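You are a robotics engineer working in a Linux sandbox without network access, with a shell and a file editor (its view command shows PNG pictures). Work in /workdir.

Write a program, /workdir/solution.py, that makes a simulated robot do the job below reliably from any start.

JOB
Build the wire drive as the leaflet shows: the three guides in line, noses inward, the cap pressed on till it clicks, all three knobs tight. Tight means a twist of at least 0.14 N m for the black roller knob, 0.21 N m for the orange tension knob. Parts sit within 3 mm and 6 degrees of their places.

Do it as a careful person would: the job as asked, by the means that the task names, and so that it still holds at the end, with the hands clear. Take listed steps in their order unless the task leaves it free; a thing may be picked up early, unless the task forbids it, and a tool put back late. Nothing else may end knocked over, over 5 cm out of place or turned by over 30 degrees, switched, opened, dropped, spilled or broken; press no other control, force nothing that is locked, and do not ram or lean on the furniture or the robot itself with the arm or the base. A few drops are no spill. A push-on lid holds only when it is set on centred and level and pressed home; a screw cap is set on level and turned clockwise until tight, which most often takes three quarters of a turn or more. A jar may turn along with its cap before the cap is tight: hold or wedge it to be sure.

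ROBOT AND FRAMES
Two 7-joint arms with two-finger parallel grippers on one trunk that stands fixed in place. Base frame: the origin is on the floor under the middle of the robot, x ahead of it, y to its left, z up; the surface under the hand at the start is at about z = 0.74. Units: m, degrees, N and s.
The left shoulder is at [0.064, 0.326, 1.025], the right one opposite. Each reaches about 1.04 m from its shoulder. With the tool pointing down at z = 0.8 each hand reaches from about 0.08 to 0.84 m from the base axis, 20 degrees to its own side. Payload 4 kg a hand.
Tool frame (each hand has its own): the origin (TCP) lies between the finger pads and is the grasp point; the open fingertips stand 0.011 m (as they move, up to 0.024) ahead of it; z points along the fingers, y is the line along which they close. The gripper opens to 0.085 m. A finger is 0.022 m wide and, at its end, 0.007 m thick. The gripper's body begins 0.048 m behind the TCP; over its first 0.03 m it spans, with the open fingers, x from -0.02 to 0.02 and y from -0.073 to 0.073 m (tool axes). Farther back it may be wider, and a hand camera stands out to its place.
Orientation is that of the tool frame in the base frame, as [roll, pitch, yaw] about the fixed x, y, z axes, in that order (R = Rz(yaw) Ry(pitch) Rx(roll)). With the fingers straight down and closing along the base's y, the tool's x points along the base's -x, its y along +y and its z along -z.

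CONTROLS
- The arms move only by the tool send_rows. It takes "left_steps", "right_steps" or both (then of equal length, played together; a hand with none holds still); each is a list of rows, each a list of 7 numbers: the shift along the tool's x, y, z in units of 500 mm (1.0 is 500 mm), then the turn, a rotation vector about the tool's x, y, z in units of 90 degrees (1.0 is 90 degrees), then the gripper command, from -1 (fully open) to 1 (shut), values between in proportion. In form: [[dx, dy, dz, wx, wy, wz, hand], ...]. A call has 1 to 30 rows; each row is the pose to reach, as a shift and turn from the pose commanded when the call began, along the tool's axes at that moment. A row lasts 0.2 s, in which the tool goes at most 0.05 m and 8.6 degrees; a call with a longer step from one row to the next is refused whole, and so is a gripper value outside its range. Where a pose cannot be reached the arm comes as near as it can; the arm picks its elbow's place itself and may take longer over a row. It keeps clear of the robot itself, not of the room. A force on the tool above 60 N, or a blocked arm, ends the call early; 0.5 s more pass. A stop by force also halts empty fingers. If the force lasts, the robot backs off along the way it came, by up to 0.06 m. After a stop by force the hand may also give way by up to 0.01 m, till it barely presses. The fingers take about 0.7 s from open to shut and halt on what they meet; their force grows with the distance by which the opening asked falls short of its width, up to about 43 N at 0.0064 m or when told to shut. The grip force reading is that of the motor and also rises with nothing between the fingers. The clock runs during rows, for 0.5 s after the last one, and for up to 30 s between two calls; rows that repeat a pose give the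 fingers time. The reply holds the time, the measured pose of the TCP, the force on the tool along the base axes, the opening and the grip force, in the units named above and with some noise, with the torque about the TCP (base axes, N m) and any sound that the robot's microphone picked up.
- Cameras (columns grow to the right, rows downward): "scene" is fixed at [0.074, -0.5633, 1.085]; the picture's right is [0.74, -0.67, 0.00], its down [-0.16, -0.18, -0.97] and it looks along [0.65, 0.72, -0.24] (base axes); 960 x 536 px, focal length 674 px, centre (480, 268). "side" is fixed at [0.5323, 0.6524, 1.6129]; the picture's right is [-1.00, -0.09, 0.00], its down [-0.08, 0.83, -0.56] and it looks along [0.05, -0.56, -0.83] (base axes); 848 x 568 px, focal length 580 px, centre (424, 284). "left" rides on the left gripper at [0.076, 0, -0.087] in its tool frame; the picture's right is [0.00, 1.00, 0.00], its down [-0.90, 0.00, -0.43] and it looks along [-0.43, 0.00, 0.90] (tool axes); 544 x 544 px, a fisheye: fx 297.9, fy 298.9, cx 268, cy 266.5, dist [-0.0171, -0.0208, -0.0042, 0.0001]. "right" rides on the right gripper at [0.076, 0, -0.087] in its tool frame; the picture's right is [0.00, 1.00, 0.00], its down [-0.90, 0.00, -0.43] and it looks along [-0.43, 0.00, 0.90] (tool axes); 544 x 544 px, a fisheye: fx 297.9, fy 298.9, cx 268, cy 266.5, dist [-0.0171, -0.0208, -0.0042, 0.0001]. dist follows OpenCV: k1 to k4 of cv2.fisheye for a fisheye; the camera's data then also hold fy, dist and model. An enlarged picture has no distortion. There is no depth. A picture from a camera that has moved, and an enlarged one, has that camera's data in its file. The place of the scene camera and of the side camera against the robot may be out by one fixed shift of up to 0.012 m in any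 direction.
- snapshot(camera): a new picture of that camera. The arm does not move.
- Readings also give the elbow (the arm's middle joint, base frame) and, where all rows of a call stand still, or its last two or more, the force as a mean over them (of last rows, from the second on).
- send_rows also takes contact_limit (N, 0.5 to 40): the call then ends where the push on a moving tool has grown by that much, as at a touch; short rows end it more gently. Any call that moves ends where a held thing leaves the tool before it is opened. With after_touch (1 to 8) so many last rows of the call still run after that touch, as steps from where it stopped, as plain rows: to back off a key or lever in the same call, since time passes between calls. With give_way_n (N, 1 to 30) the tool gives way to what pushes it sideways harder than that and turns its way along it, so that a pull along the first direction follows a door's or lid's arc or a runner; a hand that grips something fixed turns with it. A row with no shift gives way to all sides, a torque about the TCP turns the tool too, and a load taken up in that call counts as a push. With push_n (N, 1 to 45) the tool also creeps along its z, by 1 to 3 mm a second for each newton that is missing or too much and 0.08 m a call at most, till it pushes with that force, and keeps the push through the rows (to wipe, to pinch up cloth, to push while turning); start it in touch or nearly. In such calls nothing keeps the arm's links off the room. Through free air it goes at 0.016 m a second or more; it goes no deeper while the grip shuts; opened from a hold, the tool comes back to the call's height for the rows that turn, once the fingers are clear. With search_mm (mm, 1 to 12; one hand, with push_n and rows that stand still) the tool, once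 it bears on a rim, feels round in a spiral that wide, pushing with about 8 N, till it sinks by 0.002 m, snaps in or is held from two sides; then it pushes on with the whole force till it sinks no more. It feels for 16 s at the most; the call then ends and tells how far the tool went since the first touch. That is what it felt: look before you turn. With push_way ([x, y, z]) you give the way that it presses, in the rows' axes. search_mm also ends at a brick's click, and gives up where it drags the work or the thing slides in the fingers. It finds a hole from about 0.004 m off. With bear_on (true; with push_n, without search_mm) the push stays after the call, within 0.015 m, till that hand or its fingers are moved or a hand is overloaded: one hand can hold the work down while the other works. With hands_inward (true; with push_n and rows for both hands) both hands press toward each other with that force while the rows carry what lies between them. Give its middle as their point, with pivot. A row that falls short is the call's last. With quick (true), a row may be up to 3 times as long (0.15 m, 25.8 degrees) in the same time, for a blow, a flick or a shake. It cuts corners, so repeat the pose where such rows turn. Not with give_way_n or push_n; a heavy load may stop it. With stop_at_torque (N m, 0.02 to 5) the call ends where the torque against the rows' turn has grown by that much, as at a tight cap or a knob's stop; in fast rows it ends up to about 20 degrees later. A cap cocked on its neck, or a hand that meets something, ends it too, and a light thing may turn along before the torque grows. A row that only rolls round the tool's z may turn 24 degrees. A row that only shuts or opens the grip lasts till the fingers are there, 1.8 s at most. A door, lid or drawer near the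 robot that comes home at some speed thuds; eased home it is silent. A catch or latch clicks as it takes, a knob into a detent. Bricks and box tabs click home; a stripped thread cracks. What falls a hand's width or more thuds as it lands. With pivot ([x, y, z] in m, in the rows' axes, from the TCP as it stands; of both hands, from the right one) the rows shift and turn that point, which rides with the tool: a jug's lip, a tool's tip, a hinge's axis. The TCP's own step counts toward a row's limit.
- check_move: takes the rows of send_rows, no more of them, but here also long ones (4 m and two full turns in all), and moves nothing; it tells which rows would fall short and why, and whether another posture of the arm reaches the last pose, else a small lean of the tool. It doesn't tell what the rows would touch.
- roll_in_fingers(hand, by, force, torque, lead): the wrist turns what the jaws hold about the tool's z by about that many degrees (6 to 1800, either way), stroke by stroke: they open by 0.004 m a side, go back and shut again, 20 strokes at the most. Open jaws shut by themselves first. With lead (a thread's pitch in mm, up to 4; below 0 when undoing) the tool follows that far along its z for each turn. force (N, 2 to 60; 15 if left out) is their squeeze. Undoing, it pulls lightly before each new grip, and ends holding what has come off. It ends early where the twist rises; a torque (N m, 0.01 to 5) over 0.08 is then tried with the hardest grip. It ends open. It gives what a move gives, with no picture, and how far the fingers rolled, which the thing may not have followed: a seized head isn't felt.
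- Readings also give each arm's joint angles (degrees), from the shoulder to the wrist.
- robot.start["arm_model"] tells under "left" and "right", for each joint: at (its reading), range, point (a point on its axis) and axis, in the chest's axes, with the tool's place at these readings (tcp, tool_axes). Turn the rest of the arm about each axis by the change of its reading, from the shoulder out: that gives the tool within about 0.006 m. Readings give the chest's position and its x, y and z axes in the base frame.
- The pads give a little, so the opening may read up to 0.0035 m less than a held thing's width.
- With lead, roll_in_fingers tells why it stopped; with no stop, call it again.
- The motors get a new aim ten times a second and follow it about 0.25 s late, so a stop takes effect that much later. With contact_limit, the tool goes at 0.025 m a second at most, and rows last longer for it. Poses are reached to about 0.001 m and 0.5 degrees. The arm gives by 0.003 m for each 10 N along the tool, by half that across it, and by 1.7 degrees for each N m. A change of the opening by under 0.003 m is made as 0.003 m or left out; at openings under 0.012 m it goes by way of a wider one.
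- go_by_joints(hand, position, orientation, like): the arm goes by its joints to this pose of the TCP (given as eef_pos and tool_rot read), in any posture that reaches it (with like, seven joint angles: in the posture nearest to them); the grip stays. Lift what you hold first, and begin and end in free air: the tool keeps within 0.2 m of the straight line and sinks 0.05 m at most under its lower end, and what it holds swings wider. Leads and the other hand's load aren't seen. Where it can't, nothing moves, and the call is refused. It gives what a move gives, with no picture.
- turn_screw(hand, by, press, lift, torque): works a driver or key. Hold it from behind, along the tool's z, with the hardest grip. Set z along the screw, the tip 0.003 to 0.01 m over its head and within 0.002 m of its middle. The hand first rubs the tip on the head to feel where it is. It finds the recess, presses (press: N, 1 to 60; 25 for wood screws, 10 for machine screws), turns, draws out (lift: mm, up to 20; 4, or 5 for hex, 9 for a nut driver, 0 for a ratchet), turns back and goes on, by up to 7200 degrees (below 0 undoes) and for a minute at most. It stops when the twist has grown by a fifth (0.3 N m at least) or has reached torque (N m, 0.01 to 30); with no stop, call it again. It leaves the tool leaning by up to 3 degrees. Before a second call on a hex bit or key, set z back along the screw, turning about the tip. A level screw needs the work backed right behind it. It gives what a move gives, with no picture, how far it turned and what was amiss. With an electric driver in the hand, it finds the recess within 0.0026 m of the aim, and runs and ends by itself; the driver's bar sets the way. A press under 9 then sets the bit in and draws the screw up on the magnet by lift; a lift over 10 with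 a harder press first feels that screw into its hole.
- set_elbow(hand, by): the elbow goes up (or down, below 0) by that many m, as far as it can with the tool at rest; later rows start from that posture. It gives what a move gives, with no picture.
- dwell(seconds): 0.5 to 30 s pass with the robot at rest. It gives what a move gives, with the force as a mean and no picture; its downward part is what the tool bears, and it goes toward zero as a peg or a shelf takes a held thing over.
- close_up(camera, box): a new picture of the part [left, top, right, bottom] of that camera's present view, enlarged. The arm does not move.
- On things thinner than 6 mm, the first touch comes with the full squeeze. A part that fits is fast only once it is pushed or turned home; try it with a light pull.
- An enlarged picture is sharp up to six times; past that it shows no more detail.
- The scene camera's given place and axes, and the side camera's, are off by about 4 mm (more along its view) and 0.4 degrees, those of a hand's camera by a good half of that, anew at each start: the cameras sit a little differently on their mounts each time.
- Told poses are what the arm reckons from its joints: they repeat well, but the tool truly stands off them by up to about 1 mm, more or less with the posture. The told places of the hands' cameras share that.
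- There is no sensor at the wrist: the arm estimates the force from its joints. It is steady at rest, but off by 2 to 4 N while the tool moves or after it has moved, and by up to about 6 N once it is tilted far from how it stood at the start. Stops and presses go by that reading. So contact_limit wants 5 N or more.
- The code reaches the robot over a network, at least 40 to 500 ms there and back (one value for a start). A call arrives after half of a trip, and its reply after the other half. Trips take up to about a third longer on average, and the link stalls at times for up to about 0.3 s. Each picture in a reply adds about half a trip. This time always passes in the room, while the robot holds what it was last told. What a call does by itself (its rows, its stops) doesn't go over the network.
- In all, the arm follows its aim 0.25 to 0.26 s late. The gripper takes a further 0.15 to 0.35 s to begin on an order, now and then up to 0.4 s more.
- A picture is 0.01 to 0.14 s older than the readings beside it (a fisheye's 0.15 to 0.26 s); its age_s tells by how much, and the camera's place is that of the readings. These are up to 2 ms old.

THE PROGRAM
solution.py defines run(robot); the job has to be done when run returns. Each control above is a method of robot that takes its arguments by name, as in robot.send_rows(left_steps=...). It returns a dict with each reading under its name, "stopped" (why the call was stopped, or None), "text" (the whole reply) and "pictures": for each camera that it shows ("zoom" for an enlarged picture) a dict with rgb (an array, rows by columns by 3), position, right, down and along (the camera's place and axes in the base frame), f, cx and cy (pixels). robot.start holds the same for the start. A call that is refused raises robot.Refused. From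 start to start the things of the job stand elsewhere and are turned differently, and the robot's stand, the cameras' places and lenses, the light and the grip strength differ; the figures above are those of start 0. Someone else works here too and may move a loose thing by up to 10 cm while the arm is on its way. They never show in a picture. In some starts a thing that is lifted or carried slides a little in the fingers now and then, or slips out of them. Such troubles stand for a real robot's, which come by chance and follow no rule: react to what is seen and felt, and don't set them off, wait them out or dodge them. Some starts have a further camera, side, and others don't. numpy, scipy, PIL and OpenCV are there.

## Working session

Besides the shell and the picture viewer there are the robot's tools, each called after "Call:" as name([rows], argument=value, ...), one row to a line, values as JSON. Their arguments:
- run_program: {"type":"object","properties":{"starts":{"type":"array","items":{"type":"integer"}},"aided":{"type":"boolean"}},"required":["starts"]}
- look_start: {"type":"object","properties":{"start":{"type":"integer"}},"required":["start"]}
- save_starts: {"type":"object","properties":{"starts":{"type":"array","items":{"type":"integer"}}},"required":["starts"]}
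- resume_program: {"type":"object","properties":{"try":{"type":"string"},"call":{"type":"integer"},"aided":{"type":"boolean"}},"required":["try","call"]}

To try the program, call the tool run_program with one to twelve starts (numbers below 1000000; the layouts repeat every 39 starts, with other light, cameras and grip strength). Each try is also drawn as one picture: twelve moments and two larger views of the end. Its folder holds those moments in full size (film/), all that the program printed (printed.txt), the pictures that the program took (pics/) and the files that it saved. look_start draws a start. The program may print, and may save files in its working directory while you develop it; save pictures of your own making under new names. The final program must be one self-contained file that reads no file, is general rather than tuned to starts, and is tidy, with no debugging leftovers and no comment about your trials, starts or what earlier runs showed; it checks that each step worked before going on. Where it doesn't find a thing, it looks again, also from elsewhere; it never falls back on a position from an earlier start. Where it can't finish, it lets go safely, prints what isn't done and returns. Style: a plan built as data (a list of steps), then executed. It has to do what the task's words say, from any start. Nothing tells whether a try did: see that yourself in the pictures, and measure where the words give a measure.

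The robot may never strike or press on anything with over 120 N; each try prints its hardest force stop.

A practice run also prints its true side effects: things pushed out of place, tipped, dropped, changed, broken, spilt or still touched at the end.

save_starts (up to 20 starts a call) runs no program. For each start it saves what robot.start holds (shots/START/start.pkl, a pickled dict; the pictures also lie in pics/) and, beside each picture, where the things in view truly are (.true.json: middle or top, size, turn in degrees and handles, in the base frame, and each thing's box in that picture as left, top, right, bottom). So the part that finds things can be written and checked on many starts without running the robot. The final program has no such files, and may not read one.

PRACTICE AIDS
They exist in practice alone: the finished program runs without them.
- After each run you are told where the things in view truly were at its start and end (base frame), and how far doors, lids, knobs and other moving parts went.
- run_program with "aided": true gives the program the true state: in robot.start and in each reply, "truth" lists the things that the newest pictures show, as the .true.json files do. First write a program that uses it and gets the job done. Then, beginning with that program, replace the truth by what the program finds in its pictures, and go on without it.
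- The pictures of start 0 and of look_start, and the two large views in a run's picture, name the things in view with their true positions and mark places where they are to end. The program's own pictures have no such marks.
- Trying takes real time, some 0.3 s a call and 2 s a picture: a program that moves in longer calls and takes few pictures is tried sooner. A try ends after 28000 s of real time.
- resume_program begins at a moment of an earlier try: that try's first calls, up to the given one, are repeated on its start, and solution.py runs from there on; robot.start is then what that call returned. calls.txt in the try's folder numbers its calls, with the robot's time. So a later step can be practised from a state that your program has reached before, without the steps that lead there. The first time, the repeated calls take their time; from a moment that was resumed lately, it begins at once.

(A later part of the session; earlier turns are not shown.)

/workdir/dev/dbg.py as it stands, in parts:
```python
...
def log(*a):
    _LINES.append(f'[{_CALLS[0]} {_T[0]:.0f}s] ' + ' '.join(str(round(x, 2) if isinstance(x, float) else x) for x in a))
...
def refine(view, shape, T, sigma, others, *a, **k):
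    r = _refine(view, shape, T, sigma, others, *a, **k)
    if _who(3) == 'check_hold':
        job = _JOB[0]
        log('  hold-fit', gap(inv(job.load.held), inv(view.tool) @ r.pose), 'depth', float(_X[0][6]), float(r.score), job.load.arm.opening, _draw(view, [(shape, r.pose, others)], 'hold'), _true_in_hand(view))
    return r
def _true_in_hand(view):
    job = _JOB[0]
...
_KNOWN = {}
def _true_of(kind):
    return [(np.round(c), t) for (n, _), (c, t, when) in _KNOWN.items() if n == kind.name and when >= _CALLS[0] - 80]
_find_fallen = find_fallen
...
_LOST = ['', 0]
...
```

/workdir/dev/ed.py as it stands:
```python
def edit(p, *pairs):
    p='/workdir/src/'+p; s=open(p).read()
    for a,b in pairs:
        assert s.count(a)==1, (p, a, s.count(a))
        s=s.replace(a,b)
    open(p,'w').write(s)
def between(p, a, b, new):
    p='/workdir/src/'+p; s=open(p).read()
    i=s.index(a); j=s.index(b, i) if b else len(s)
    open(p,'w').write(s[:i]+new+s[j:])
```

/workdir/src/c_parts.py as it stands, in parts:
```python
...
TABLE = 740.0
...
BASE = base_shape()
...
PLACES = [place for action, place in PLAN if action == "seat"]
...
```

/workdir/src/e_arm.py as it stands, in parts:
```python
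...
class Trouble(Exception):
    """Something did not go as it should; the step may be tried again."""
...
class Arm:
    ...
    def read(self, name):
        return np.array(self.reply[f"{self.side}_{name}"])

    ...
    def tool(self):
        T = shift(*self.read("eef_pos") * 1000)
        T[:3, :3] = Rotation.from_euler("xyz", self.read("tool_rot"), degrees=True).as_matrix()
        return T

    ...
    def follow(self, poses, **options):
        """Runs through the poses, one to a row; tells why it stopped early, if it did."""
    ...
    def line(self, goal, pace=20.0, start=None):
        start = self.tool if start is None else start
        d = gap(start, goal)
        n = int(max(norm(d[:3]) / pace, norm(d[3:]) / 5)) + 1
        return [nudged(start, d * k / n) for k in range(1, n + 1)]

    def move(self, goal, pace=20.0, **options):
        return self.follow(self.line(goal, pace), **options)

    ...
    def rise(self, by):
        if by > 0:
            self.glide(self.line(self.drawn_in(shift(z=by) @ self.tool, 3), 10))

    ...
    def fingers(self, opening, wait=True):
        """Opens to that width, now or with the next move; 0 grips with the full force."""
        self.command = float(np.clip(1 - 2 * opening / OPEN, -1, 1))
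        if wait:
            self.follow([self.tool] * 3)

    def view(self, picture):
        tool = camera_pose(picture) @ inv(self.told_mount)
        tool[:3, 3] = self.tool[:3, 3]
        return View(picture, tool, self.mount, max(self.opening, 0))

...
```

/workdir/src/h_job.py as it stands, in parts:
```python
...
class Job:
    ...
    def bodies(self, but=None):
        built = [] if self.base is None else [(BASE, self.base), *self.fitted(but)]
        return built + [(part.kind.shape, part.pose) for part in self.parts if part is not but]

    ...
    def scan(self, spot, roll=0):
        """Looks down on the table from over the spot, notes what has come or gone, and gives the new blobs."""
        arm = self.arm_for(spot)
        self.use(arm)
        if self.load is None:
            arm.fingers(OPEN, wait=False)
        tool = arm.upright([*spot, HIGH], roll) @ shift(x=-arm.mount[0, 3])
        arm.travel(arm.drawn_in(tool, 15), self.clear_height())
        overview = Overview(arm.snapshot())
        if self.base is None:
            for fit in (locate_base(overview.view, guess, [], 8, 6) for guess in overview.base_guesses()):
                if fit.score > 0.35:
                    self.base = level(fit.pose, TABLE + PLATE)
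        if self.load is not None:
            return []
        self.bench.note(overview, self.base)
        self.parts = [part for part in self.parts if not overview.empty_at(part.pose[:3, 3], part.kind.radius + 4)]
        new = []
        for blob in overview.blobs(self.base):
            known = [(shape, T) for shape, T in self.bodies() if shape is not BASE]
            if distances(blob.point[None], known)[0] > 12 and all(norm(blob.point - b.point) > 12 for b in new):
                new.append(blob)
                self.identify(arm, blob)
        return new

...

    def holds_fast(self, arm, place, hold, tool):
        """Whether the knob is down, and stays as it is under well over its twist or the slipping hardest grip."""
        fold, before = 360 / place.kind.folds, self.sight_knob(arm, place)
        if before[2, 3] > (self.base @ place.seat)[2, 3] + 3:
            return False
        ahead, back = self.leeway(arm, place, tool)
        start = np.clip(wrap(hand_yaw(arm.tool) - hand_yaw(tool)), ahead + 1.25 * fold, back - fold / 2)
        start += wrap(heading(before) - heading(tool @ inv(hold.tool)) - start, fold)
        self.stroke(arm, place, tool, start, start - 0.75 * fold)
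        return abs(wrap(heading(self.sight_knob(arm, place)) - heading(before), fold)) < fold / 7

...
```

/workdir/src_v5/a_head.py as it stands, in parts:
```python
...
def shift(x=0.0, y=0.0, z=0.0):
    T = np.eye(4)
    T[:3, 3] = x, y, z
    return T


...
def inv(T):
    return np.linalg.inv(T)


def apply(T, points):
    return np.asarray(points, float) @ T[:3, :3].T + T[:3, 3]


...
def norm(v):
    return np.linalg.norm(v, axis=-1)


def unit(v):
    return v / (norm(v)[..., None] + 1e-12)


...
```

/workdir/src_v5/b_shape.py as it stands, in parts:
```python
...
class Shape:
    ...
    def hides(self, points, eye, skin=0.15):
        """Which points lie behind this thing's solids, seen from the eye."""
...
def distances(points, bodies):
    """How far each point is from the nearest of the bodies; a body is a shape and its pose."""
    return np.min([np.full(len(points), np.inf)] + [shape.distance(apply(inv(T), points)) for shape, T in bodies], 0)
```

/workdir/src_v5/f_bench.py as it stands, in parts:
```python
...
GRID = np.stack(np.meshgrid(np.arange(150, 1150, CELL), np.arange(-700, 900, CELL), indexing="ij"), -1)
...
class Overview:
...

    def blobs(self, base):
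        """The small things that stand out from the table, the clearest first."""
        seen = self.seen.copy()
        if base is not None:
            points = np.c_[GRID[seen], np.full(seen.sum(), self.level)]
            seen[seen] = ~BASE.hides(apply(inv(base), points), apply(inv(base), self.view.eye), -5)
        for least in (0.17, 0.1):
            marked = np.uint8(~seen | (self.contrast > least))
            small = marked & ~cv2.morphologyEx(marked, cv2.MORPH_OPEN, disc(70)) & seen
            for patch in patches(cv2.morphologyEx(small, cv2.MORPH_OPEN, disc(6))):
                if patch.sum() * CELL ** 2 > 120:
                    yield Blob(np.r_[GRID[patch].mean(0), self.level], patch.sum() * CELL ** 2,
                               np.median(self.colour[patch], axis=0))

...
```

Call:
run_program(starts=[40,42,43,45,46,48,50,51,54,55,56,57], aided=true)

```text
start 40: the program ran to its end; ended at 1509 s after 636 calls; force stops 0; side effects: none; picture: runs/020_start40/film.png
truly, at the start (base frame, m): wire drive base middle [0.59, 0.067, 0.798], turned -9.0 degrees; brass pinion middle [0.434, -0.009, 0.745], turned -13.0 degrees; white centre guide middle [0.51, 0.21, 0.755], turned -89.0 degrees; black drive gear middle [0.458, 0.211, 0.751], turned 54.0 degrees; grooved feed roller middle [0.659, 0.434, 0.746], turned 111.0 degrees; geared pressure roller middle [0.627, -0.06, 0.751], turned 49.0 degrees; black drive gear middle [0.8, 0.476, 0.751], turned -143.0 degrees; grooved feed roller middle [0.482, 0.408, 0.746], turned 145.0 degrees; geared pressure roller middle [0.648, -0.2, 0.751], turned -164.0 degrees; blue inlet guide middle [0.484, -0.089, 0.756], turned 118.0 degrees; brass outlet guide middle [0.533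, -0.077, 0.756], turned 122.0 degrees; red pressure bridge middle [0.553, -0.183, 0.75], turned -126.0 degrees; yellow shaft cap middle [0.621, 0.569, 0.748], turned 2.0 degrees; black roller knob middle [0.607, 0.256, 0.751], turned -173.0 degrees; black roller knob middle [0.571, 0.185, 0.751], turned -81.0 degrees; orange tension knob middle [0.424, -0.115, 0.757], turned 6.0 degrees
truly, at the end (base frame, m): wire drive base middle [0.59, 0.068, 0.798], turned -9.0 degrees; brass pinion middle [0.583, 0.03, 0.823], turned 4.0 degrees; white centre guide middle [0.59, 0.065, 0.833], turned 173.0 degrees; black drive gear middle [0.556, 0.05, 0.829], turned 45.0 degrees; grooved feed roller middle [0.556, 0.05, 0.834], turned 91.0 degrees; geared pressure roller middle [0.563, 0.09, 0.829], turned 54.0 degrees; black drive gear middle [0.616, 0.04, 0.829], turned -180.0 degrees; grooved feed roller middle [0.617, 0.04, 0.834], turned 65.0 degrees; geared pressure roller middle [0.623, 0.08, 0.829], turned 171.0 degrees; blue inlet guide middle [0.528, 0.075, 0.834], turned -10.0 degrees; brass outlet guide middle [0.651, 0.055, 0.834], turned 171.0 degrees; red pressure bridge middle [0.595, 0.101, 0.851], turned -9.0 degrees; yellow shaft cap middle [0.584, 0.03, 0.836], turned -47.0 degrees; black roller knob middle [0.557, 0.05, 0.852], turned -95.0 degrees; black roller knob middle [0.616, 0.041, 0.852], turned -97.0 degrees; orange tension knob middle [0.598, 0.117, 0.866], turned 45.0 degrees
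[109] seat the brass pinion: it is not where it was
[636] The wire drive is built.
real 1202 cpu 95

start 42: the program ran to its end; ended at 1636 s after 709 calls; force stops 0; side effects: none; picture: runs/020_start42/film.png
truly, at the start (base frame, m): wire drive base middle [0.526, 0.08, 0.798], turned -28.0 degrees; brass pinion middle [0.712, 0.166, 0.745], turned 113.0 degrees; white centre guide middle [0.708, 0.311, 0.755], turned -71.0 degrees; black drive gear middle [0.53, 0.552, 0.751], turned 27.0 degrees; grooved feed roller middle [0.626, 0.308, 0.746], turned -117.0 degrees; geared pressure roller middle [0.687, -0.011, 0.751], turned -48.0 degrees; black drive gear middle [0.561, 0.237, 0.751], turned 93.0 degrees; grooved feed roller middle [0.692, 0.432, 0.746], turned -12.0 degrees; geared pressure roller middle [0.522, -0.337, 0.751], turned 176.0 degrees; blue inlet guide middle [0.363, -0.203, 0.756], turned 98.0 degrees; brass outlet guide middle [0.544, -0.199, 0.756], turned -123.0 degrees; red pressure bridge middle [0.494, -0.115, 0.75], turned -166.0 degrees; yellow shaft cap middle [0.719, 0.101, 0.748], turned 173.0 degrees; black roller knob middle [0.478, 0.428, 0.751], turned 21.0 degrees; black roller knob middle [0.42, 0.268, 0.751], turned 28.0 degrees; orange tension knob middle [0.401, -0.075, 0.757], turned 67.0 degrees
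truly, at the end (base frame, m): wire drive base middle [0.526, 0.08, 0.798], turned -28.0 degrees; brass pinion middle [0.507, 0.046, 0.823], turned 74.0 degrees; white centre guide middle [0.525, 0.077, 0.833], turned 151.0 degrees; black drive gear middle [0.542, 0.046, 0.829], turned -19.0 degrees; grooved feed roller middle [0.542, 0.046, 0.834], turned 176.0 degrees; geared pressure roller middle [0.561, 0.081, 0.829], turned -55.0 degrees; black drive gear middle [0.489, 0.075, 0.829], turned 80.0 degrees; grooved feed roller middle [0.489, 0.075, 0.834], turned -30.0 degrees; geared pressure roller middle [0.508, 0.109, 0.829], turned 142.0 degrees; blue inlet guide middle [0.47, 0.107, 0.834], turned -28.0 degrees; brass outlet guide middle [0.58, 0.048, 0.834], turned 151.0 degrees; red pressure bridge middle [0.542, 0.11, 0.851], turned -28.0 degrees; yellow shaft cap middle [0.508, 0.046, 0.837], turned 155.0 degrees; black roller knob middle [0.489, 0.074, 0.852], turned 55.0 degrees; black roller knob middle [0.542, 0.046, 0.852], turned -163.0 degrees; orange tension knob middle [0.55, 0.123, 0.866], turned 47.0 degrees
[108] seat the brass pinion: it is not where it was
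[168] seat the white centre guide: the left hand was stopped in row 4 (left hand): the held thing left the tool; the commanded pose is now the measured one
[486] seat the geared pressure roller: the right hand was stopped in row 6 (right hand): the held thing left the tool; the commanded pose is now the measured one
[709] The wire drive is built.
real 1238 cpu 90

start 43: the program ran to its end; ended at 1576 s after 683 calls; force stops 0; side effects: none; picture: runs/020_start43/film.png
truly, at the start (base frame, m): wire drive base middle [0.648, -0.066, 0.798], turned -177.0 degrees; brass pinion middle [0.428, -0.045, 0.745], turned 59.0 degrees; white centre guide middle [0.418, 0.22, 0.755], turned -138.0 degrees; black drive gear middle [0.696, 0.218, 0.751], turned -144.0 degrees; grooved feed roller middle [0.518, 0.26, 0.746], turned -75.0 degrees; geared pressure roller middle [0.419, -0.314, 0.751], turned -141.0 degrees; black drive gear middle [0.549, 0.378, 0.751], turned 28.0 degrees; grooved feed roller middle [0.613, 0.166, 0.746], turned -85.0 degrees; geared pressure roller middle [0.505, -0.119, 0.751], turned 93.0 degrees; blue inlet guide middle [0.655, -0.284, 0.756], turned 28.0 degrees; brass outlet guide middle [0.53, -0.214, 0.756], turned 33.0 degrees; red pressure bridge middle [0.526, -0.356, 0.75], turned 64.0 degrees; yellow shaft cap middle [0.385, 0.367, 0.748], turned -152.0 degrees; black roller knob middle [0.447, 0.289, 0.751], turned -147.0 degrees; black roller knob middle [0.71, 0.353, 0.751], turned 101.0 degrees; orange tension knob middle [0.588, -0.203, 0.757], turned 92.0 degrees
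truly, at the end (base frame, m): wire drive base middle [0.648, -0.066, 0.798], turned -177.0 degrees; brass pinion middle [0.646, -0.027, 0.823], turned 80.0 degrees; white centre guide middle [0.648, -0.063, 0.833], turned -177.0 degrees; black drive gear middle [0.677, -0.041, 0.829], turned -118.0 degrees; grooved feed roller middle [0.617, -0.044, 0.834], turned -113.0 degrees; geared pressure roller middle [0.619, -0.085, 0.829], turned -150.0 degrees; black drive gear middle [0.617, -0.044, 0.829], turned 4.0 degrees; grooved feed roller middle [0.677, -0.041, 0.834], turned -102.0 degrees; geared pressure roller middle [0.679, -0.082, 0.829], turned 30.0 degrees; blue inlet guide middle [0.71, -0.06, 0.834], turned -177.0 degrees; brass outlet guide middle [0.585, -0.066, 0.834], turned 3.0 degrees; red pressure bridge middle [0.649, -0.099, 0.851], turned -177.0 degrees; yellow shaft cap middle [0.646, -0.027, 0.837], turned 172.0 degrees; black roller knob middle [0.677, -0.042, 0.852], turned 3.0 degrees; black roller knob middle [0.617, -0.045, 0.852], turned 138.0 degrees; orange tension knob middle [0.651, -0.115, 0.866], turned -86.0 degrees
[110] seat the brass pinion: the left hand was stopped in row 5 (left hand): the held thing left the tool; the commanded pose is now the measured one
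[683] The wire drive is built.
real 1196 cpu 74

start 45: the program ran to its end; ended at 1344 s after 600 calls; force stops 0; side effects: none; picture: runs/020_start45/film.png
truly, at the start (base frame, m): wire drive base middle [0.645, 0.135, 0.798], turned 13.0 degrees; brass pinion middle [0.433, 0.382, 0.745], turned 2.0 degrees; white centre guide middle [0.687, 0.532, 0.755], turned 43.0 degrees; black drive gear middle [0.677, 0.428, 0.751], turned -125.0 degrees; grooved feed roller middle [0.516, 0.47, 0.746], turned -134.0 degrees; geared pressure roller middle [0.39, 0.049, 0.751], turned -95.0 degrees; black drive gear middle [0.454, 0.276, 0.751], turned -106.0 degrees; grooved feed roller middle [0.742, 0.603, 0.746], turned 81.0 degrees; geared pressure roller middle [0.547, -0.157, 0.751], turned -165.0 degrees; blue inlet guide middle [0.465, -0.089, 0.756], turned 64.0 degrees; brass outlet guide middle [0.529, -0.236, 0.756], turned 113.0 degrees; red pressure bridge middle [0.385, 0.175, 0.75], turned 4.0 degrees; yellow shaft cap middle [0.563, 0.336, 0.748], turned 95.0 degrees; black roller knob middle [0.636, 0.363, 0.751], turned -168.0 degrees; black roller knob middle [0.637, 0.272, 0.751], turned -138.0 degrees; orange tension knob middle [0.392, -0.09, 0.757], turned 158.0 degrees
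truly, at the end (base frame, m): wire drive base middle [0.645, 0.135, 0.798], turned 13.0 degrees; brass pinion middle [0.654, 0.098, 0.823], turned -13.0 degrees; white centre guide middle [0.645, 0.133, 0.833], turned 14.0 degrees; black drive gear middle [0.621, 0.107, 0.829], turned -158.0 degrees; grooved feed roller middle [0.621, 0.106, 0.834], turned -161.0 degrees; geared pressure roller middle [0.671, 0.159, 0.829], turned -149.0 degrees; black drive gear middle [0.68, 0.12, 0.829], turned -113.0 degrees; grooved feed roller middle [0.68, 0.12, 0.834], turned 43.0 degrees; geared pressure roller middle [0.612, 0.145, 0.829], turned -140.0 degrees; blue inlet guide middle [0.584, 0.118, 0.834], turned 12.0 degrees; brass outlet guide middle [0.707, 0.146, 0.834], turned -167.0 degrees; red pressure bridge middle [0.638, 0.168, 0.851], turned 13.0 degrees; yellow shaft cap middle [0.653, 0.098, 0.836], turned 77.0 degrees; black roller knob middle [0.621, 0.107, 0.852], turned -122.0 degrees; black roller knob middle [0.679, 0.12, 0.852], turned 17.0 degrees; orange tension knob middle [0.634, 0.183, 0.866], turned -115.0 degrees
[600] The wire drive is built.
real 1136 cpu 79

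start 46: the program ran to its end; ended at 1321 s after 611 calls; force stops 0; side effects: none; picture: runs/020_start46/film.png
truly, at the start (base frame, m): wire drive base middle [0.453, -0.026, 0.798], turned -128.0 degrees; brass pinion middle [0.343, 0.426, 0.745], turned -109.0 degrees; white centre guide middle [0.374, 0.235, 0.755], turned 34.0 degrees; black drive gear middle [0.434, 0.151, 0.751], turned 98.0 degrees; grooved feed roller middle [0.657, 0.143, 0.746], turned 115.0 degrees; geared pressure roller middle [0.395, -0.402, 0.751], turned -78.0 degrees; black drive gear middle [0.419, 0.323, 0.751], turned -8.0 degrees; grooved feed roller middle [0.665, 0.033, 0.746], turned 84.0 degrees; geared pressure roller middle [0.651, -0.038, 0.751], turned -22.0 degrees; blue inlet guide middle [0.31, -0.248, 0.756], turned -178.0 degrees; brass outlet guide middle [0.424, -0.31, 0.756], turned -117.0 degrees; red pressure bridge middle [0.527, -0.375, 0.75], turned 146.0 degrees; yellow shaft cap middle [0.701, 0.24, 0.748], turned 160.0 degrees; black roller knob middle [0.536, 0.339, 0.751], turned 29.0 degrees; black roller knob middle [0.601, 0.33, 0.751], turned -158.0 degrees; orange tension knob middle [0.639, -0.245, 0.757], turned -110.0 degrees
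truly, at the end (base frame, m): wire drive base middle [0.453, -0.026, 0.798], turned -128.0 degrees; brass pinion middle [0.423, -0.002, 0.823], turned -180.0 degrees; white centre guide middle [0.451, -0.024, 0.833], turned 52.0 degrees; black drive gear middle [0.454, 0.011, 0.829], turned 89.0 degrees; grooved feed roller middle [0.417, -0.036, 0.834], turned 57.0 degrees; geared pressure roller middle [0.448, -0.061, 0.829], turned 44.0 degrees; black drive gear middle [0.417, -0.036, 0.829], turned -119.0 degrees; grooved feed roller middle [0.454, 0.011, 0.834], turned 66.0 degrees; geared pressure roller middle [0.485, -0.013, 0.829], turned 44.0 degrees; blue inlet guide middle [0.489, 0.025, 0.834], turned -127.0 degrees; brass outlet guide middle [0.412, -0.074, 0.834], turned 52.0 degrees; red pressure bridge middle [0.48, -0.047, 0.851], turned -128.0 degrees; yellow shaft cap middle [0.422, -0.003, 0.837], turned 123.0 degrees; black roller knob middle [0.417, -0.036, 0.852], turned 143.0 degrees; black roller knob middle [0.453, 0.012, 0.852], turned -34.0 degrees; orange tension knob middle [0.492, -0.056, 0.866], turned -40.0 degrees
[611] The wire drive is built.
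real 1087 cpu 64

start 48: the program ran to its end; ended at 1625 s after 652 calls; force stops 0; side effects: none; picture: runs/020_start48/film.png
truly, at the start (base frame, m): wire drive base middle [0.628, -0.112, 0.798], turned -85.0 degrees; brass pinion middle [0.627, 0.249, 0.745], turned 174.0 degrees; white centre guide middle [0.578, 0.367, 0.755], turned 28.0 degrees; black drive gear middle [0.639, 0.076, 0.751], turned -85.0 degrees; grooved feed roller middle [0.508, 0.443, 0.746], turned -140.0 degrees; geared pressure roller middle [0.534, 0.04, 0.751], turned -28.0 degrees; black drive gear middle [0.745, 0.527, 0.751], turned -45.0 degrees; grooved feed roller middle [0.517, 0.298, 0.746], turned -80.0 degrees; geared pressure roller middle [0.477, -0.339, 0.751], turned -81.0 degrees; blue inlet guide middle [0.781, -0.194, 0.756], turned 84.0 degrees; brass outlet guide middle [0.547, -0.312, 0.756], turned 30.0 degrees; red pressure bridge middle [0.455, 0.205, 0.75], turned -24.0 degrees; yellow shaft cap middle [0.476, 0.086, 0.748], turned 30.0 degrees; black roller knob middle [0.595, 0.171, 0.751], turned 97.0 degrees; black roller knob middle [0.464, 0.373, 0.751], turned 136.0 degrees; orange tension knob middle [0.636, -0.269, 0.757], turned 46.0 degrees
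truly, at the end (base frame, m): wire drive base middle [0.628, -0.112, 0.798], turned -85.0 degrees; brass pinion middle [0.59, -0.115, 0.823], turned 121.0 degrees; white centre guide middle [0.626, -0.111, 0.833], turned 92.0 degrees; black drive gear middle [0.603, -0.084, 0.829], turned -103.0 degrees; grooved feed roller middle [0.603, -0.084, 0.834], turned 5.0 degrees; geared pressure roller middle [0.644, -0.08, 0.829], turned 5.0 degrees; black drive gear middle [0.608, -0.143, 0.829], turned -67.0 degrees; grooved feed roller middle [0.608, -0.143, 0.834], turned -55.0 degrees; geared pressure roller middle [0.649, -0.14, 0.829], turned -76.0 degrees; blue inlet guide middle [0.621, -0.05, 0.834], turned -85.0 degrees; brass outlet guide middle [0.631, -0.174, 0.834], turned 95.0 degrees; red pressure bridge middle [0.663, -0.109, 0.851], turned -85.0 degrees; yellow shaft cap middle [0.59, -0.115, 0.837], turned 5.0 degrees; black roller knob middle [0.603, -0.084, 0.852], turned -129.0 degrees; black roller knob middle [0.609, -0.143, 0.852], turned -174.0 degrees; orange tension knob middle [0.678, -0.107, 0.866], turned -143.0 degrees
[652] The wire drive is built.
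real 1247 cpu 86

start 50: the program ran to its end; ended at 1448 s after 679 calls; force stops 0; side effects: none; picture: runs/020_start50/film.png
truly, at the start (base frame, m): wire drive base middle [0.593, 0.047, 0.798], turned -81.0 degrees; brass pinion middle [0.443, 0.025, 0.745], turned -93.0 degrees; white centre guide middle [0.608, 0.5, 0.755], turned 133.0 degrees; black drive gear middle [0.471, -0.037, 0.751], turned -2.0 degrees; grooved feed roller middle [0.464, 0.279, 0.746], turned -4.0 degrees; geared pressure roller middle [0.743, -0.305, 0.751], turned 104.0 degrees; black drive gear middle [0.683, 0.519, 0.751], turned 137.0 degrees; grooved feed roller middle [0.527, 0.338, 0.746], turned -89.0 degrees; geared pressure roller middle [0.439, -0.125, 0.751], turned 78.0 degrees; blue inlet guide middle [0.636, -0.303, 0.756], turned 62.0 degrees; brass outlet guide middle [0.703, -0.064, 0.756], turned 86.0 degrees; red pressure bridge middle [0.64, -0.162, 0.75], turned -104.0 degrees; yellow shaft cap middle [0.575, 0.379, 0.748], turned -79.0 degrees; black roller knob middle [0.464, 0.206, 0.751], turned -28.0 degrees; black roller knob middle [0.699, 0.303, 0.751], turned 89.0 degrees; orange tension knob middle [0.457, -0.327, 0.757], turned -138.0 degrees
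truly, at the end (base frame, m): wire drive base middle [0.593, 0.047, 0.798], turned -81.0 degrees; brass pinion middle [0.555, 0.041, 0.823], turned -69.0 degrees; white centre guide middle [0.591, 0.046, 0.833], turned 97.0 degrees; black drive gear middle [0.575, 0.014, 0.829], turned 44.0 degrees; grooved feed roller middle [0.576, 0.014, 0.834], turned -65.0 degrees; geared pressure roller middle [0.606, 0.08, 0.829], turned 170.0 degrees; black drive gear middle [0.567, 0.073, 0.829], turned 90.0 degrees; grooved feed roller middle [0.566, 0.073, 0.834], turned -91.0 degrees; geared pressure roller middle [0.615, 0.02, 0.829], turned 153.0 degrees; blue inlet guide middle [0.581, 0.109, 0.834], turned -82.0 degrees; brass outlet guide middle [0.6, -0.015, 0.834], turned 98.0 degrees; red pressure bridge middle [0.627, 0.052, 0.851], turned -82.0 degrees; yellow shaft cap middle [0.555, 0.041, 0.837], turned -109.0 degrees; black roller knob middle [0.575, 0.014, 0.852], turned 144.0 degrees; black roller knob middle [0.566, 0.073, 0.852], turned -126.0 degrees; orange tension knob middle [0.642, 0.054, 0.866], turned -105.0 degrees
[118] seat the brass pinion: the left hand was stopped in row 5 (left hand): the held thing left the tool; the commanded pose is now the measured one
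[483] seat the geared pressure roller: the right hand was stopped in row 5 (right hand): the held thing left the tool; the commanded pose is now the measured one
[679] The wire drive is built.
real 1210 cpu 106

start 51: the program ran to its end; ended at 1548 s after 666 calls; force stops 0; side effects: none; picture: runs/020_start51/film.png
truly, at the start (base frame, m): wire drive base middle [0.426, -0.069, 0.798], turned -11.0 degrees; brass pinion middle [0.473, 0.372, 0.745], turned -24.0 degrees; white centre guide middle [0.334, 0.355, 0.755], turned 54.0 degrees; black drive gear middle [0.442, 0.134, 0.751], turned 41.0 degrees; grooved feed roller middle [0.339, 0.116, 0.746], turned 132.0 degrees; geared pressure roller middle [0.52, -0.224, 0.751], turned 149.0 degrees; black drive gear middle [0.619, 0.173, 0.751], turned 26.0 degrees; grooved feed roller middle [0.763, 0.278, 0.746], turned 29.0 degrees; geared pressure roller middle [0.625, -0.138, 0.751], turned 80.0 degrees; blue inlet guide middle [0.336, -0.25, 0.756], turned -147.0 degrees; brass outlet guide middle [0.648, -0.269, 0.756], turned 0.0 degrees; red pressure bridge middle [0.647, -0.012, 0.75], turned 92.0 degrees; yellow shaft cap middle [0.607, 0.265, 0.748], turned -85.0 degrees; black roller knob middle [0.529, 0.227, 0.751], turned -168.0 degrees; black roller knob middle [0.447, 0.073, 0.751], turned 56.0 degrees; orange tension knob middle [0.626, -0.332, 0.757], turned -141.0 degrees
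truly, at the end (base frame, m): wire drive base middle [0.426, -0.07, 0.798], turned -11.0 degrees; brass pinion middle [0.419, -0.107, 0.823], turned -88.0 degrees; white centre guide middle [0.426, -0.072, 0.833], turned -11.0 degrees; black drive gear middle [0.451, -0.098, 0.829], turned 25.0 degrees; grooved feed roller middle [0.451, -0.098, 0.834], turned 72.0 degrees; geared pressure roller middle [0.4, -0.046, 0.829], turned -101.0 degrees; black drive gear middle [0.392, -0.086, 0.829], turned 10.0 degrees; grooved feed roller middle [0.393, -0.086, 0.834], turned 18.0 degrees; geared pressure roller middle [0.459, -0.059, 0.829], turned 34.0 degrees; blue inlet guide middle [0.364, -0.06, 0.834], turned -11.0 degrees; brass outlet guide middle [0.487, -0.084, 0.834], turned 169.0 degrees; red pressure bridge middle [0.433, -0.036, 0.851], turned -11.0 degrees; yellow shaft cap middle [0.419, -0.107, 0.837], turned -126.0 degrees; black roller knob middle [0.451, -0.097, 0.852], turned -145.0 degrees; black roller knob middle [0.393, -0.086, 0.852], turned -102.0 degrees; orange tension knob middle [0.436, -0.021, 0.866], turned 3.0 degrees
[468] seat the geared pressure roller: the right hand was stopped in row 6 (right hand): the held thing left the tool; the commanded pose is now the measured one
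[666] The wire drive is built.
real 1251 cpu 82

start 54: the program ran to its end; ended at 1342 s after 617 calls; force stops 0; side effects: none; picture: runs/020_start54/film.png
truly, at the start (base frame, m): wire drive base middle [0.529, -0.006, 0.798], turned -89.0 degrees; brass pinion middle [0.68, 0.09, 0.745], turned 89.0 degrees; white centre guide middle [0.334, 0.348, 0.755], turned 51.0 degrees; black drive gear middle [0.523, 0.148, 0.751], turned 97.0 degrees; grooved feed roller middle [0.634, 0.195, 0.746], turned 44.0 degrees; geared pressure roller middle [0.673, -0.315, 0.751], turned -28.0 degrees; black drive gear middle [0.366, -0.047, 0.751], turned -7.0 degrees; grooved feed roller middle [0.404, 0.291, 0.746], turned -112.0 degrees; geared pressure roller middle [0.568, -0.198, 0.751], turned -112.0 degrees; blue inlet guide middle [0.337, -0.148, 0.756], turned -165.0 degrees; brass outlet guide middle [0.394, 0.016, 0.756], turned -79.0 degrees; red pressure bridge middle [0.674, 0.011, 0.75], turned 82.0 degrees; yellow shaft cap middle [0.374, -0.099, 0.748], turned -103.0 degrees; black roller knob middle [0.628, 0.296, 0.751], turned 127.0 degrees; black roller knob middle [0.528, 0.227, 0.751], turned 12.0 degrees; orange tension knob middle [0.704, -0.251, 0.757], turned 121.0 degrees
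truly, at the end (base frame, m): wire drive base middle [0.529, -0.006, 0.798], turned -89.0 degrees; brass pinion middle [0.491, -0.007, 0.823], turned 104.0 degrees; white centre guide middle [0.527, -0.006, 0.833], turned 94.0 degrees; black drive gear middle [0.506, 0.024, 0.829], turned 82.0 degrees; grooved feed roller middle [0.506, 0.023, 0.834], turned 36.0 degrees; geared pressure roller middle [0.548, -0.035, 0.829], turned -22.0 degrees; black drive gear middle [0.508, -0.036, 0.829], turned 1.0 degrees; grooved feed roller middle [0.508, -0.036, 0.834], turned 170.0 degrees; geared pressure roller middle [0.546, 0.024, 0.829], turned -144.0 degrees; blue inlet guide middle [0.525, 0.056, 0.834], turned -88.0 degrees; brass outlet guide middle [0.528, -0.068, 0.834], turned 91.0 degrees; red pressure bridge middle [0.564, -0.006, 0.851], turned -89.0 degrees; yellow shaft cap middle [0.491, -0.007, 0.837], turned -81.0 degrees; black roller knob middle [0.508, -0.036, 0.852], turned -89.0 degrees; black roller knob middle [0.506, 0.024, 0.852], turned -1.0 degrees; orange tension knob middle [0.579, -0.005, 0.866], turned -111.0 degrees
[617] The wire drive is built.
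real 1075 cpu 67

start 55: the program ran to its end; ended at 1331 s after 629 calls; force stops 0; side effects: none; picture: runs/020_start55/film.png
truly, at the start (base frame, m): wire drive base middle [0.551, 0.127, 0.798], turned 120.0 degrees; brass pinion middle [0.446, 0.586, 0.745], turned 100.0 degrees; white centre guide middle [0.422, 0.367, 0.755], turned -10.0 degrees; black drive gear middle [0.433, 0.449, 0.751], turned -152.0 degrees; grooved feed roller middle [0.77, 0.253, 0.746], turned -152.0 degrees; geared pressure roller middle [0.379, -0.074, 0.751], turned 166.0 degrees; black drive gear middle [0.528, 0.409, 0.751], turned -43.0 degrees; grooved feed roller middle [0.694, 0.56, 0.746], turned -142.0 degrees; geared pressure roller middle [0.571, -0.259, 0.751], turned 121.0 degrees; blue inlet guide middle [0.506, -0.059, 0.756], turned -45.0 degrees; brass outlet guide middle [0.383, 0.158, 0.756], turned 28.0 degrees; red pressure bridge middle [0.441, -0.323, 0.75], turned 95.0 degrees; yellow shaft cap middle [0.414, 0.01, 0.748], turned -47.0 degrees; black roller knob middle [0.611, 0.348, 0.751], turned 20.0 degrees; black roller knob middle [0.482, 0.327, 0.751], turned 177.0 degrees; orange tension knob middle [0.37, -0.183, 0.757], turned -18.0 degrees
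truly, at the end (base frame, m): wire drive base middle [0.551, 0.127, 0.798], turned 120.0 degrees; brass pinion middle [0.584, 0.146, 0.823], turned 29.0 degrees; white centre guide middle [0.553, 0.128, 0.833], turned -58.0 degrees; black drive gear middle [0.555, 0.164, 0.829], turned 174.0 degrees; grooved feed roller middle [0.555, 0.164, 0.834], turned 157.0 degrees; geared pressure roller middle [0.551, 0.092, 0.829], turned -132.0 degrees; black drive gear middle [0.585, 0.112, 0.829], turned -78.0 degrees; grooved feed roller middle [0.585, 0.113, 0.834], turned -162.0 degrees; geared pressure roller middle [0.521, 0.144, 0.829], turned 48.0 degrees; blue inlet guide middle [0.585, 0.074, 0.834], turned 119.0 degrees; brass outlet guide middle [0.522, 0.182, 0.834], turned -60.0 degrees; red pressure bridge middle [0.521, 0.11, 0.851], turned 120.0 degrees; yellow shaft cap middle [0.584, 0.146, 0.836], turned -27.0 degrees; black roller knob middle [0.585, 0.112, 0.852], turned 120.0 degrees; black roller knob middle [0.555, 0.164, 0.852], turned -60.0 degrees; orange tension knob middle [0.508, 0.102, 0.866], turned 30.0 degrees
[629] The wire drive is built.
real 1118 cpu 79

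start 56: the program ran to its end; ended at 1532 s after 667 calls; force stops 0; side effects: none; picture: runs/020_start56/film.png
truly, at the start (base frame, m): wire drive base middle [0.665, 0.033, 0.798], turned -179.0 degrees; brass pinion middle [0.434, -0.056, 0.745], turned -1.0 degrees; white centre guide middle [0.847, 0.299, 0.755], turned 50.0 degrees; black drive gear middle [0.589, 0.552, 0.751], turned 123.0 degrees; grooved feed roller middle [0.529, 0.407, 0.746], turned 83.0 degrees; geared pressure roller middle [0.676, -0.114, 0.751], turned 104.0 degrees; black drive gear middle [0.455, 0.426, 0.751], turned 105.0 degrees; grooved feed roller middle [0.724, 0.369, 0.746], turned 165.0 degrees; geared pressure roller middle [0.705, -0.266, 0.751], turned 60.0 degrees; blue inlet guide middle [0.639, 0.173, 0.756], turned -33.0 degrees; brass outlet guide middle [0.454, 0.007, 0.756], turned 104.0 degrees; red pressure bridge middle [0.548, -0.159, 0.75], turned -17.0 degrees; yellow shaft cap middle [0.609, 0.417, 0.748], turned -108.0 degrees; black roller knob middle [0.5, 0.194, 0.751], turned 148.0 degrees; black roller knob middle [0.693, 0.208, 0.751], turned 21.0 degrees; orange tension knob middle [0.486, -0.045, 0.757], turned 95.0 degrees
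truly, at the end (base frame, m): wire drive base middle [0.665, 0.033, 0.798], turned -179.0 degrees; brass pinion middle [0.665, 0.071, 0.823], turned 26.0 degrees; white centre guide middle [0.665, 0.035, 0.833], turned 0.0 degrees; black drive gear middle [0.695, 0.055, 0.829], turned 90.0 degrees; grooved feed roller middle [0.695, 0.055, 0.834], turned 74.0 degrees; geared pressure roller middle [0.695, 0.015, 0.829], turned 73.0 degrees; black drive gear middle [0.635, 0.055, 0.829], turned 82.0 degrees; grooved feed roller middle [0.635, 0.054, 0.834], turned 95.0 degrees; geared pressure roller middle [0.635, 0.015, 0.829], turned 45.0 degrees; blue inlet guide middle [0.727, 0.036, 0.834], turned -179.0 degrees; brass outlet guide middle [0.602, 0.034, 0.834], turned 1.0 degrees; red pressure bridge middle [0.666, -0.001, 0.851], turned -180.0 degrees; yellow shaft cap middle [0.664, 0.071, 0.836], turned -138.0 degrees; black roller knob middle [0.695, 0.056, 0.852], turned -135.0 degrees; black roller knob middle [0.635, 0.055, 0.852], turned 137.0 degrees; orange tension knob middle [0.665, -0.017, 0.866], turned -142.0 degrees
[485] seat the blue inlet guide: the left hand fell short on its way
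[667] The wire drive is built.
real 1175 cpu 88

start 57: the program ran to its end; ended at 1479 s after 656 calls; force stops 0; side effects: none; picture: runs/020_start57/film.png
truly, at the start (base frame, m): wire drive base middle [0.588, 0.05, 0.798], turned -152.0 degrees; brass pinion middle [0.516, 0.484, 0.745], turned 119.0 degrees; white centre guide middle [0.59, 0.415, 0.755], turned 4.0 degrees; black drive gear middle [0.594, 0.521, 0.751], turned 39.0 degrees; grooved feed roller middle [0.643, 0.329, 0.746], turned -50.0 degrees; geared pressure roller middle [0.434, 0.145, 0.751], turned -91.0 degrees; black drive gear middle [0.779, 0.079, 0.751], turned -3.0 degrees; grooved feed roller middle [0.565, 0.311, 0.746], turned -76.0 degrees; geared pressure roller middle [0.546, -0.129, 0.751], turned 122.0 degrees; blue inlet guide middle [0.778, -0.278, 0.756], turned -173.0 degrees; brass outlet guide middle [0.683, -0.171, 0.756], turned 1.0 degrees; red pressure bridge middle [0.764, -0.142, 0.75], turned 104.0 degrees; yellow shaft cap middle [0.632, 0.191, 0.748], turned 25.0 degrees; black roller knob middle [0.564, 0.375, 0.751], turned -18.0 degrees; black roller knob middle [0.535, 0.431, 0.751], turned 103.0 degrees; orange tension knob middle [0.468, -0.121, 0.757], turned -95.0 degrees
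truly, at the end (base frame, m): wire drive base middle [0.588, 0.049, 0.798], turned -152.0 degrees; brass pinion middle [0.569, 0.083, 0.823], turned 79.0 degrees; white centre guide middle [0.587, 0.051, 0.833], turned 25.0 degrees; black drive gear middle [0.603, 0.083, 0.829], turned -26.0 degrees; grooved feed roller middle [0.603, 0.082, 0.834], turned -59.0 degrees; geared pressure roller middle [0.569, 0.019, 0.829], turned -134.0 degrees; black drive gear middle [0.551, 0.054, 0.829], turned 29.0 degrees; grooved feed roller middle [0.551, 0.054, 0.834], turned -137.0 degrees; geared pressure roller middle [0.622, 0.048, 0.829], turned 175.0 degrees; blue inlet guide middle [0.642, 0.081, 0.834], turned -153.0 degrees; brass outlet guide middle [0.531, 0.022, 0.834], turned 27.0 degrees; red pressure bridge middle [0.603, 0.019, 0.851], turned -152.0 degrees; yellow shaft cap middle [0.569, 0.083, 0.836], turned 13.0 degrees; black roller knob middle [0.603, 0.083, 0.852], turned -15.0 degrees; black roller knob middle [0.55, 0.055, 0.852], turned -152.0 degrees; orange tension knob middle [0.611, 0.005, 0.866], turned -107.0 degrees
[259] seat the grooved feed roller: the left hand does not get to its pose
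[656] The wire drive is built.
real 1162 cpu 79
```

```bash
cd /workdir/runs && for d in 020_start*; do echo "== $d"; grep -E "heard [^N]|rose to|stroke [0-9-]|holds_fast|roll_in_fingers heard None [^N]" $d/log.txt | sed -e 's/\[[0-9]* [0-9]*s\] *//' -e 's/call roll_in_fingers heard None the twist at the wrist rose to the torque asked for/TQ/' -e 's/{.*//' -e 's/call send_rows heard//' -e 's/stroke [0-9. -]*/S:/' -e 's/holds_fast //' | cut -c1-60 | tr '\n' '|'; echo; done
```

```text
== 020_start40
 snap None |TQ |S:stopped in row 7 (le|True|TQ |S:stopped in row 3 (le|True|TQ |S:stopped in row 3 (le|True|
== 020_start42
 thud stopped in row 4 (left hand): the held thing left the | snap None |TQ |S:stopped in row 3 (le|True|TQ |S:stopped in row 3 (ri|True|TQ |S:stopped in row 4 (ri|True|
== 020_start43
 thud stopped in row 5 (left hand): the held thing left the | snap None |TQ |S:stopped in row 25 (r|True|TQ |S:stopped in row 5 (le|True|TQ |S:stopped in row 3 (ri|True|
== 020_start45
 snap None |TQ |S:stopped in row 3 (le|True|TQ |S:stopped in row 8 (le|True|TQ |S:|True|
== 020_start46
 snap None |TQ |S:stopped in row 8 (le|True|TQ |S:stopped in row 8 (le|True|TQ |S:stopped in row 3 (ri|True|
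== 020_start48
 snap None |TQ |S:stopped in row 3 (le|True|TQ |S:stopped in row 5 (ri|True|TQ |S:stopped in row 14 (r|False|TQ |S:stopped in row 4 (ri|True|
== 020_start50
 snap None |TQ |S:stopped in row 3 (le|True|TQ |S:stopped in row 3 (ri|True|TQ |S:stopped in row 13 (l|True|
== 020_start51
 snap None |TQ |S:stopped in row 11 (r|True|TQ |S:stopped in row 3 (le|True| thud stopped in row 6 (right hand): the held thing left the|TQ |S:stopped in row 8 (ri|True|
== 020_start54
 snap None |TQ |S:|True|TQ |S:stopped in row 15 (l|True|TQ |S:stopped in row 4 (ri|True|
== 020_start55
 snap None |TQ |S:stopped in row 3 (le|True|TQ |S:stopped in row 4 (le|True|TQ |S:stopped in row 3 (le|True|
== 020_start56
 snap None |TQ |S:stopped in row 3 (le|True|TQ |S:stopped in row 3 (le|True|TQ |S:stopped in row 11 (r|True|
== 020_start57
 snap None |TQ |S:stopped in row 9 (le|True|TQ |S:stopped in row 3 (le|True|TQ |S:stopped in row 16 (r|False|TQ |S:stopped in row 5 (ri|True|
```

```bash
cd /workdir/runs && grep -B5 -A4 -E "^\[485 .*PRINT" 020_start56/log.txt | cut -c1-200; echo; grep -B5 -A4 -E "^\[259 .*PRINT" 020_start57/log.txt | cut -c1-200; grep -h go_by_joints 020_start*/log.txt | wc -l;  grep -h go_by_joints 020_start*/log.txt | grep -v "heard None None" | head
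```

```text
[474 1053s]   take blue inlet guide 0.89 163 [-0.36  2.13  0.    0.   -0.    0.59] depth -0.72 v0474_take
[476 1057s]   move {'contact_limit': 8} [-0.17 -0.03 -0.69  0.35 -0.    0.13] [-2.9  1.   0. ] 
[481 1063s]   grasped 13.9 14
[482 1063s]   take blue inlet guide 0.85 136 [ 0.21  0.16  0.   -0.   -0.    1.59] depth -0.45 v0482_take
[482 1063s]   gripped 13.9 42.8 [-0.12 -0.17 -0.45 -0.09  0.12 -1.59] ('true', array([ 6.34, -9.85, 31.93]), 0)
[485 1072s] PRINT seat the blue inlet guide: the left hand fell short on its way
[485 1072s] FREE HAND [647.1  99.  926.6] 13.9 blue inlet guide
[486 1074s] SET DOWN [484.01 176.84 787.9 ]
[489 1081s]   move {'contact_limit': 8} [ 0.09 -0.14  2.4   0.05  0.08 -0.27] [-5.1  3.2  5.1] 
[491 1085s] HUNT blue inlet guide [array([479.55, 178.1 , 740.11])]

[245 373s]   take grooved feed roller 0.93 321 [ 0.71 -1.35 -0.   -0.   -0.    0.  ] depth 1.46 v0245_take
[247 377s]   move {'contact_limit': 8} [ 0.17 -0.47 -0.54  0.09 -0.05 -0.4 ] [-1.9  0.2 -0.7] 
[252 383s]   grasped 36.7 38
[253 383s]   take grooved feed roller 0.92 294 [-0.01  0.24 -0.   -0.   -0.    0.  ] depth 1.1 v0253_take
[253 383s]   gripped 36.7 41.7 [-0.21  0.15 -0.14  0.14 -0.19 -0.  ] ('true', array([-0.87, -0.1 , 19.  ]), 0)
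[259 392s] PRINT seat the grooved feed roller: the left hand does not get to its pose
[259 392s] FREE HAND [602.3  83.9 902. ] 36.7 grooved feed roller
[260 394s] SET DOWN [ 469.74 -229.98  765.25]
[264 405s]   move {'contact_limit': 8} [-0.54  0.08  1.25 -0.04  0.2   0.  ] [-2.1 -1.1  2.1] 
[266 409s] HUNT grooved feed roller [array([ 469.37, -229.94,  739.5 ])]
32
```

```bash
cd /workdir && python3 - <<'EOF'
exec(open('dev/ed.py').read())
edit('f_bench.py', ('''    def blobs(self, base):
        """The small things that stand out from the table, the clearest first."""
        seen = self.seen.copy()
        if base is not None:
            points = np.c_[GRID[seen], np.full(seen.sum(), self.level)]
            seen[seen] = ~BASE.hides(apply(inv(base), points), apply(inv(base), self.view.eye), -5)
''', '''    def blobs(self, known):
        """The small things that stand out from the table beside the known bodies, the clearest first."""
        seen, eye = self.seen.copy(), self.view.eye
        rays = np.dstack([GRID, np.full(GRID.shape[:2], self.level)]) - eye
        on_table = eye + rays * (eye[2] - TABLE) / (eye[2] - self.level)
        for shape, T in known:
            seen[seen] = ~shape.hides(apply(inv(T), on_table[seen]), apply(inv(T), eye), -5)
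'''))
edit('h_job.py', ('''        for blob in overview.blobs(self.base):
            known = [(shape, T) for shape, T in self.bodies() if shape is not BASE]
            if distances(blob.point[None], known)[0] > 12 and all(norm(blob.point - b.point) > 12 for b in new):
''', '''        for blob in overview.blobs(self.bodies()):
            if distances(blob.point[None], self.bodies())[0] > 3 and all(norm(blob.point - b.point) > 12 for b in new):
'''))
EOF
cat > dev/inject.py <<'EOF'


# ---- injected drops (development only)
_RNG = [None]; _DROPS = set()
_carry = Job.carry
def _carry_and_drop(self, tool):
    if _RNG[0] is None:
        _RNG[0] = np.random.default_rng(int(self.arms[0].lens['rgb'].sum()))
        _DROPS.update(int(i) for i in _RNG[0].choice(len(PLACES), N_DROPS, replace=False))
        log('WILL DROP', [PLACES[i].kind.name for i in sorted(_DROPS)])
    n = len(self.seated)
    if n in _DROPS and sys._getframe(1).f_code.co_name == 'insert':
        _DROPS.discard(n)
        arm, kind, _, held = self.load
        arm.rise(tool[2, 3] - arm.tool[2, 3])
        way = tool[:2, 3] - arm.tool[:2, 3]
        share = _RNG[0].choice([0.0, 0.0, _RNG[0].uniform(0, 0.5), _RNG[0].uniform(0, 0.8)])
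        if share:
            arm.move(shift(*share * way) @ arm.tool, 35)
        log('INJECT', kind.name, float(share), arm.tool[:3, 3], 'base', self.base[:2, 3])
        arm.fingers(arm.opening + 6, wait=False)
        Arm.follow(arm, arm.line(shift(*unit(way) * min(100, (1 - share) * norm(way))) @ arm.tool, 30))
        arm.fingers(0)
        _LOST[:] = [kind.name, 2]
        raise Trouble('injected drop')
    return _carry(self, tool)
Job.carry = _carry_and_drop
N_DROPS = 9
_print = print
def print(*a):
    log('PRINT', *a)
    if 'Stopped' in a[0] or 'built' in a[0]: builtins.print(f'[{_CALLS[0]}]', *a, flush=True)
EOF
python3 - <<'EOF'
s=open('/workdir/dev/dbg.py').read()
s=s.replace("""    return [(np.round(c), t) for (n, _), (c, t, when) in _KNOWN.items() if n == kind.name and when >= _CALLS[0] - 80]""",
"""    job = _JOB[0]
    placed = [apply(T, s.middle) for s, T in job.bodies() if s is kind.shape]
    seen = [(when, [int(v) for v in c], t) for (n, _), (c, t, when) in _KNOWN.items() if n == kind.name and all(norm(c - p) > 14 for p in placed)]
    return sorted(seen)[-1:]""")
open('/workdir/dev/dbg.py','w').write(s)
EOF
./build.sh dev/dbg.py dev/inject.py; python3 -c "import solution"
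```

```text
(no output)
```

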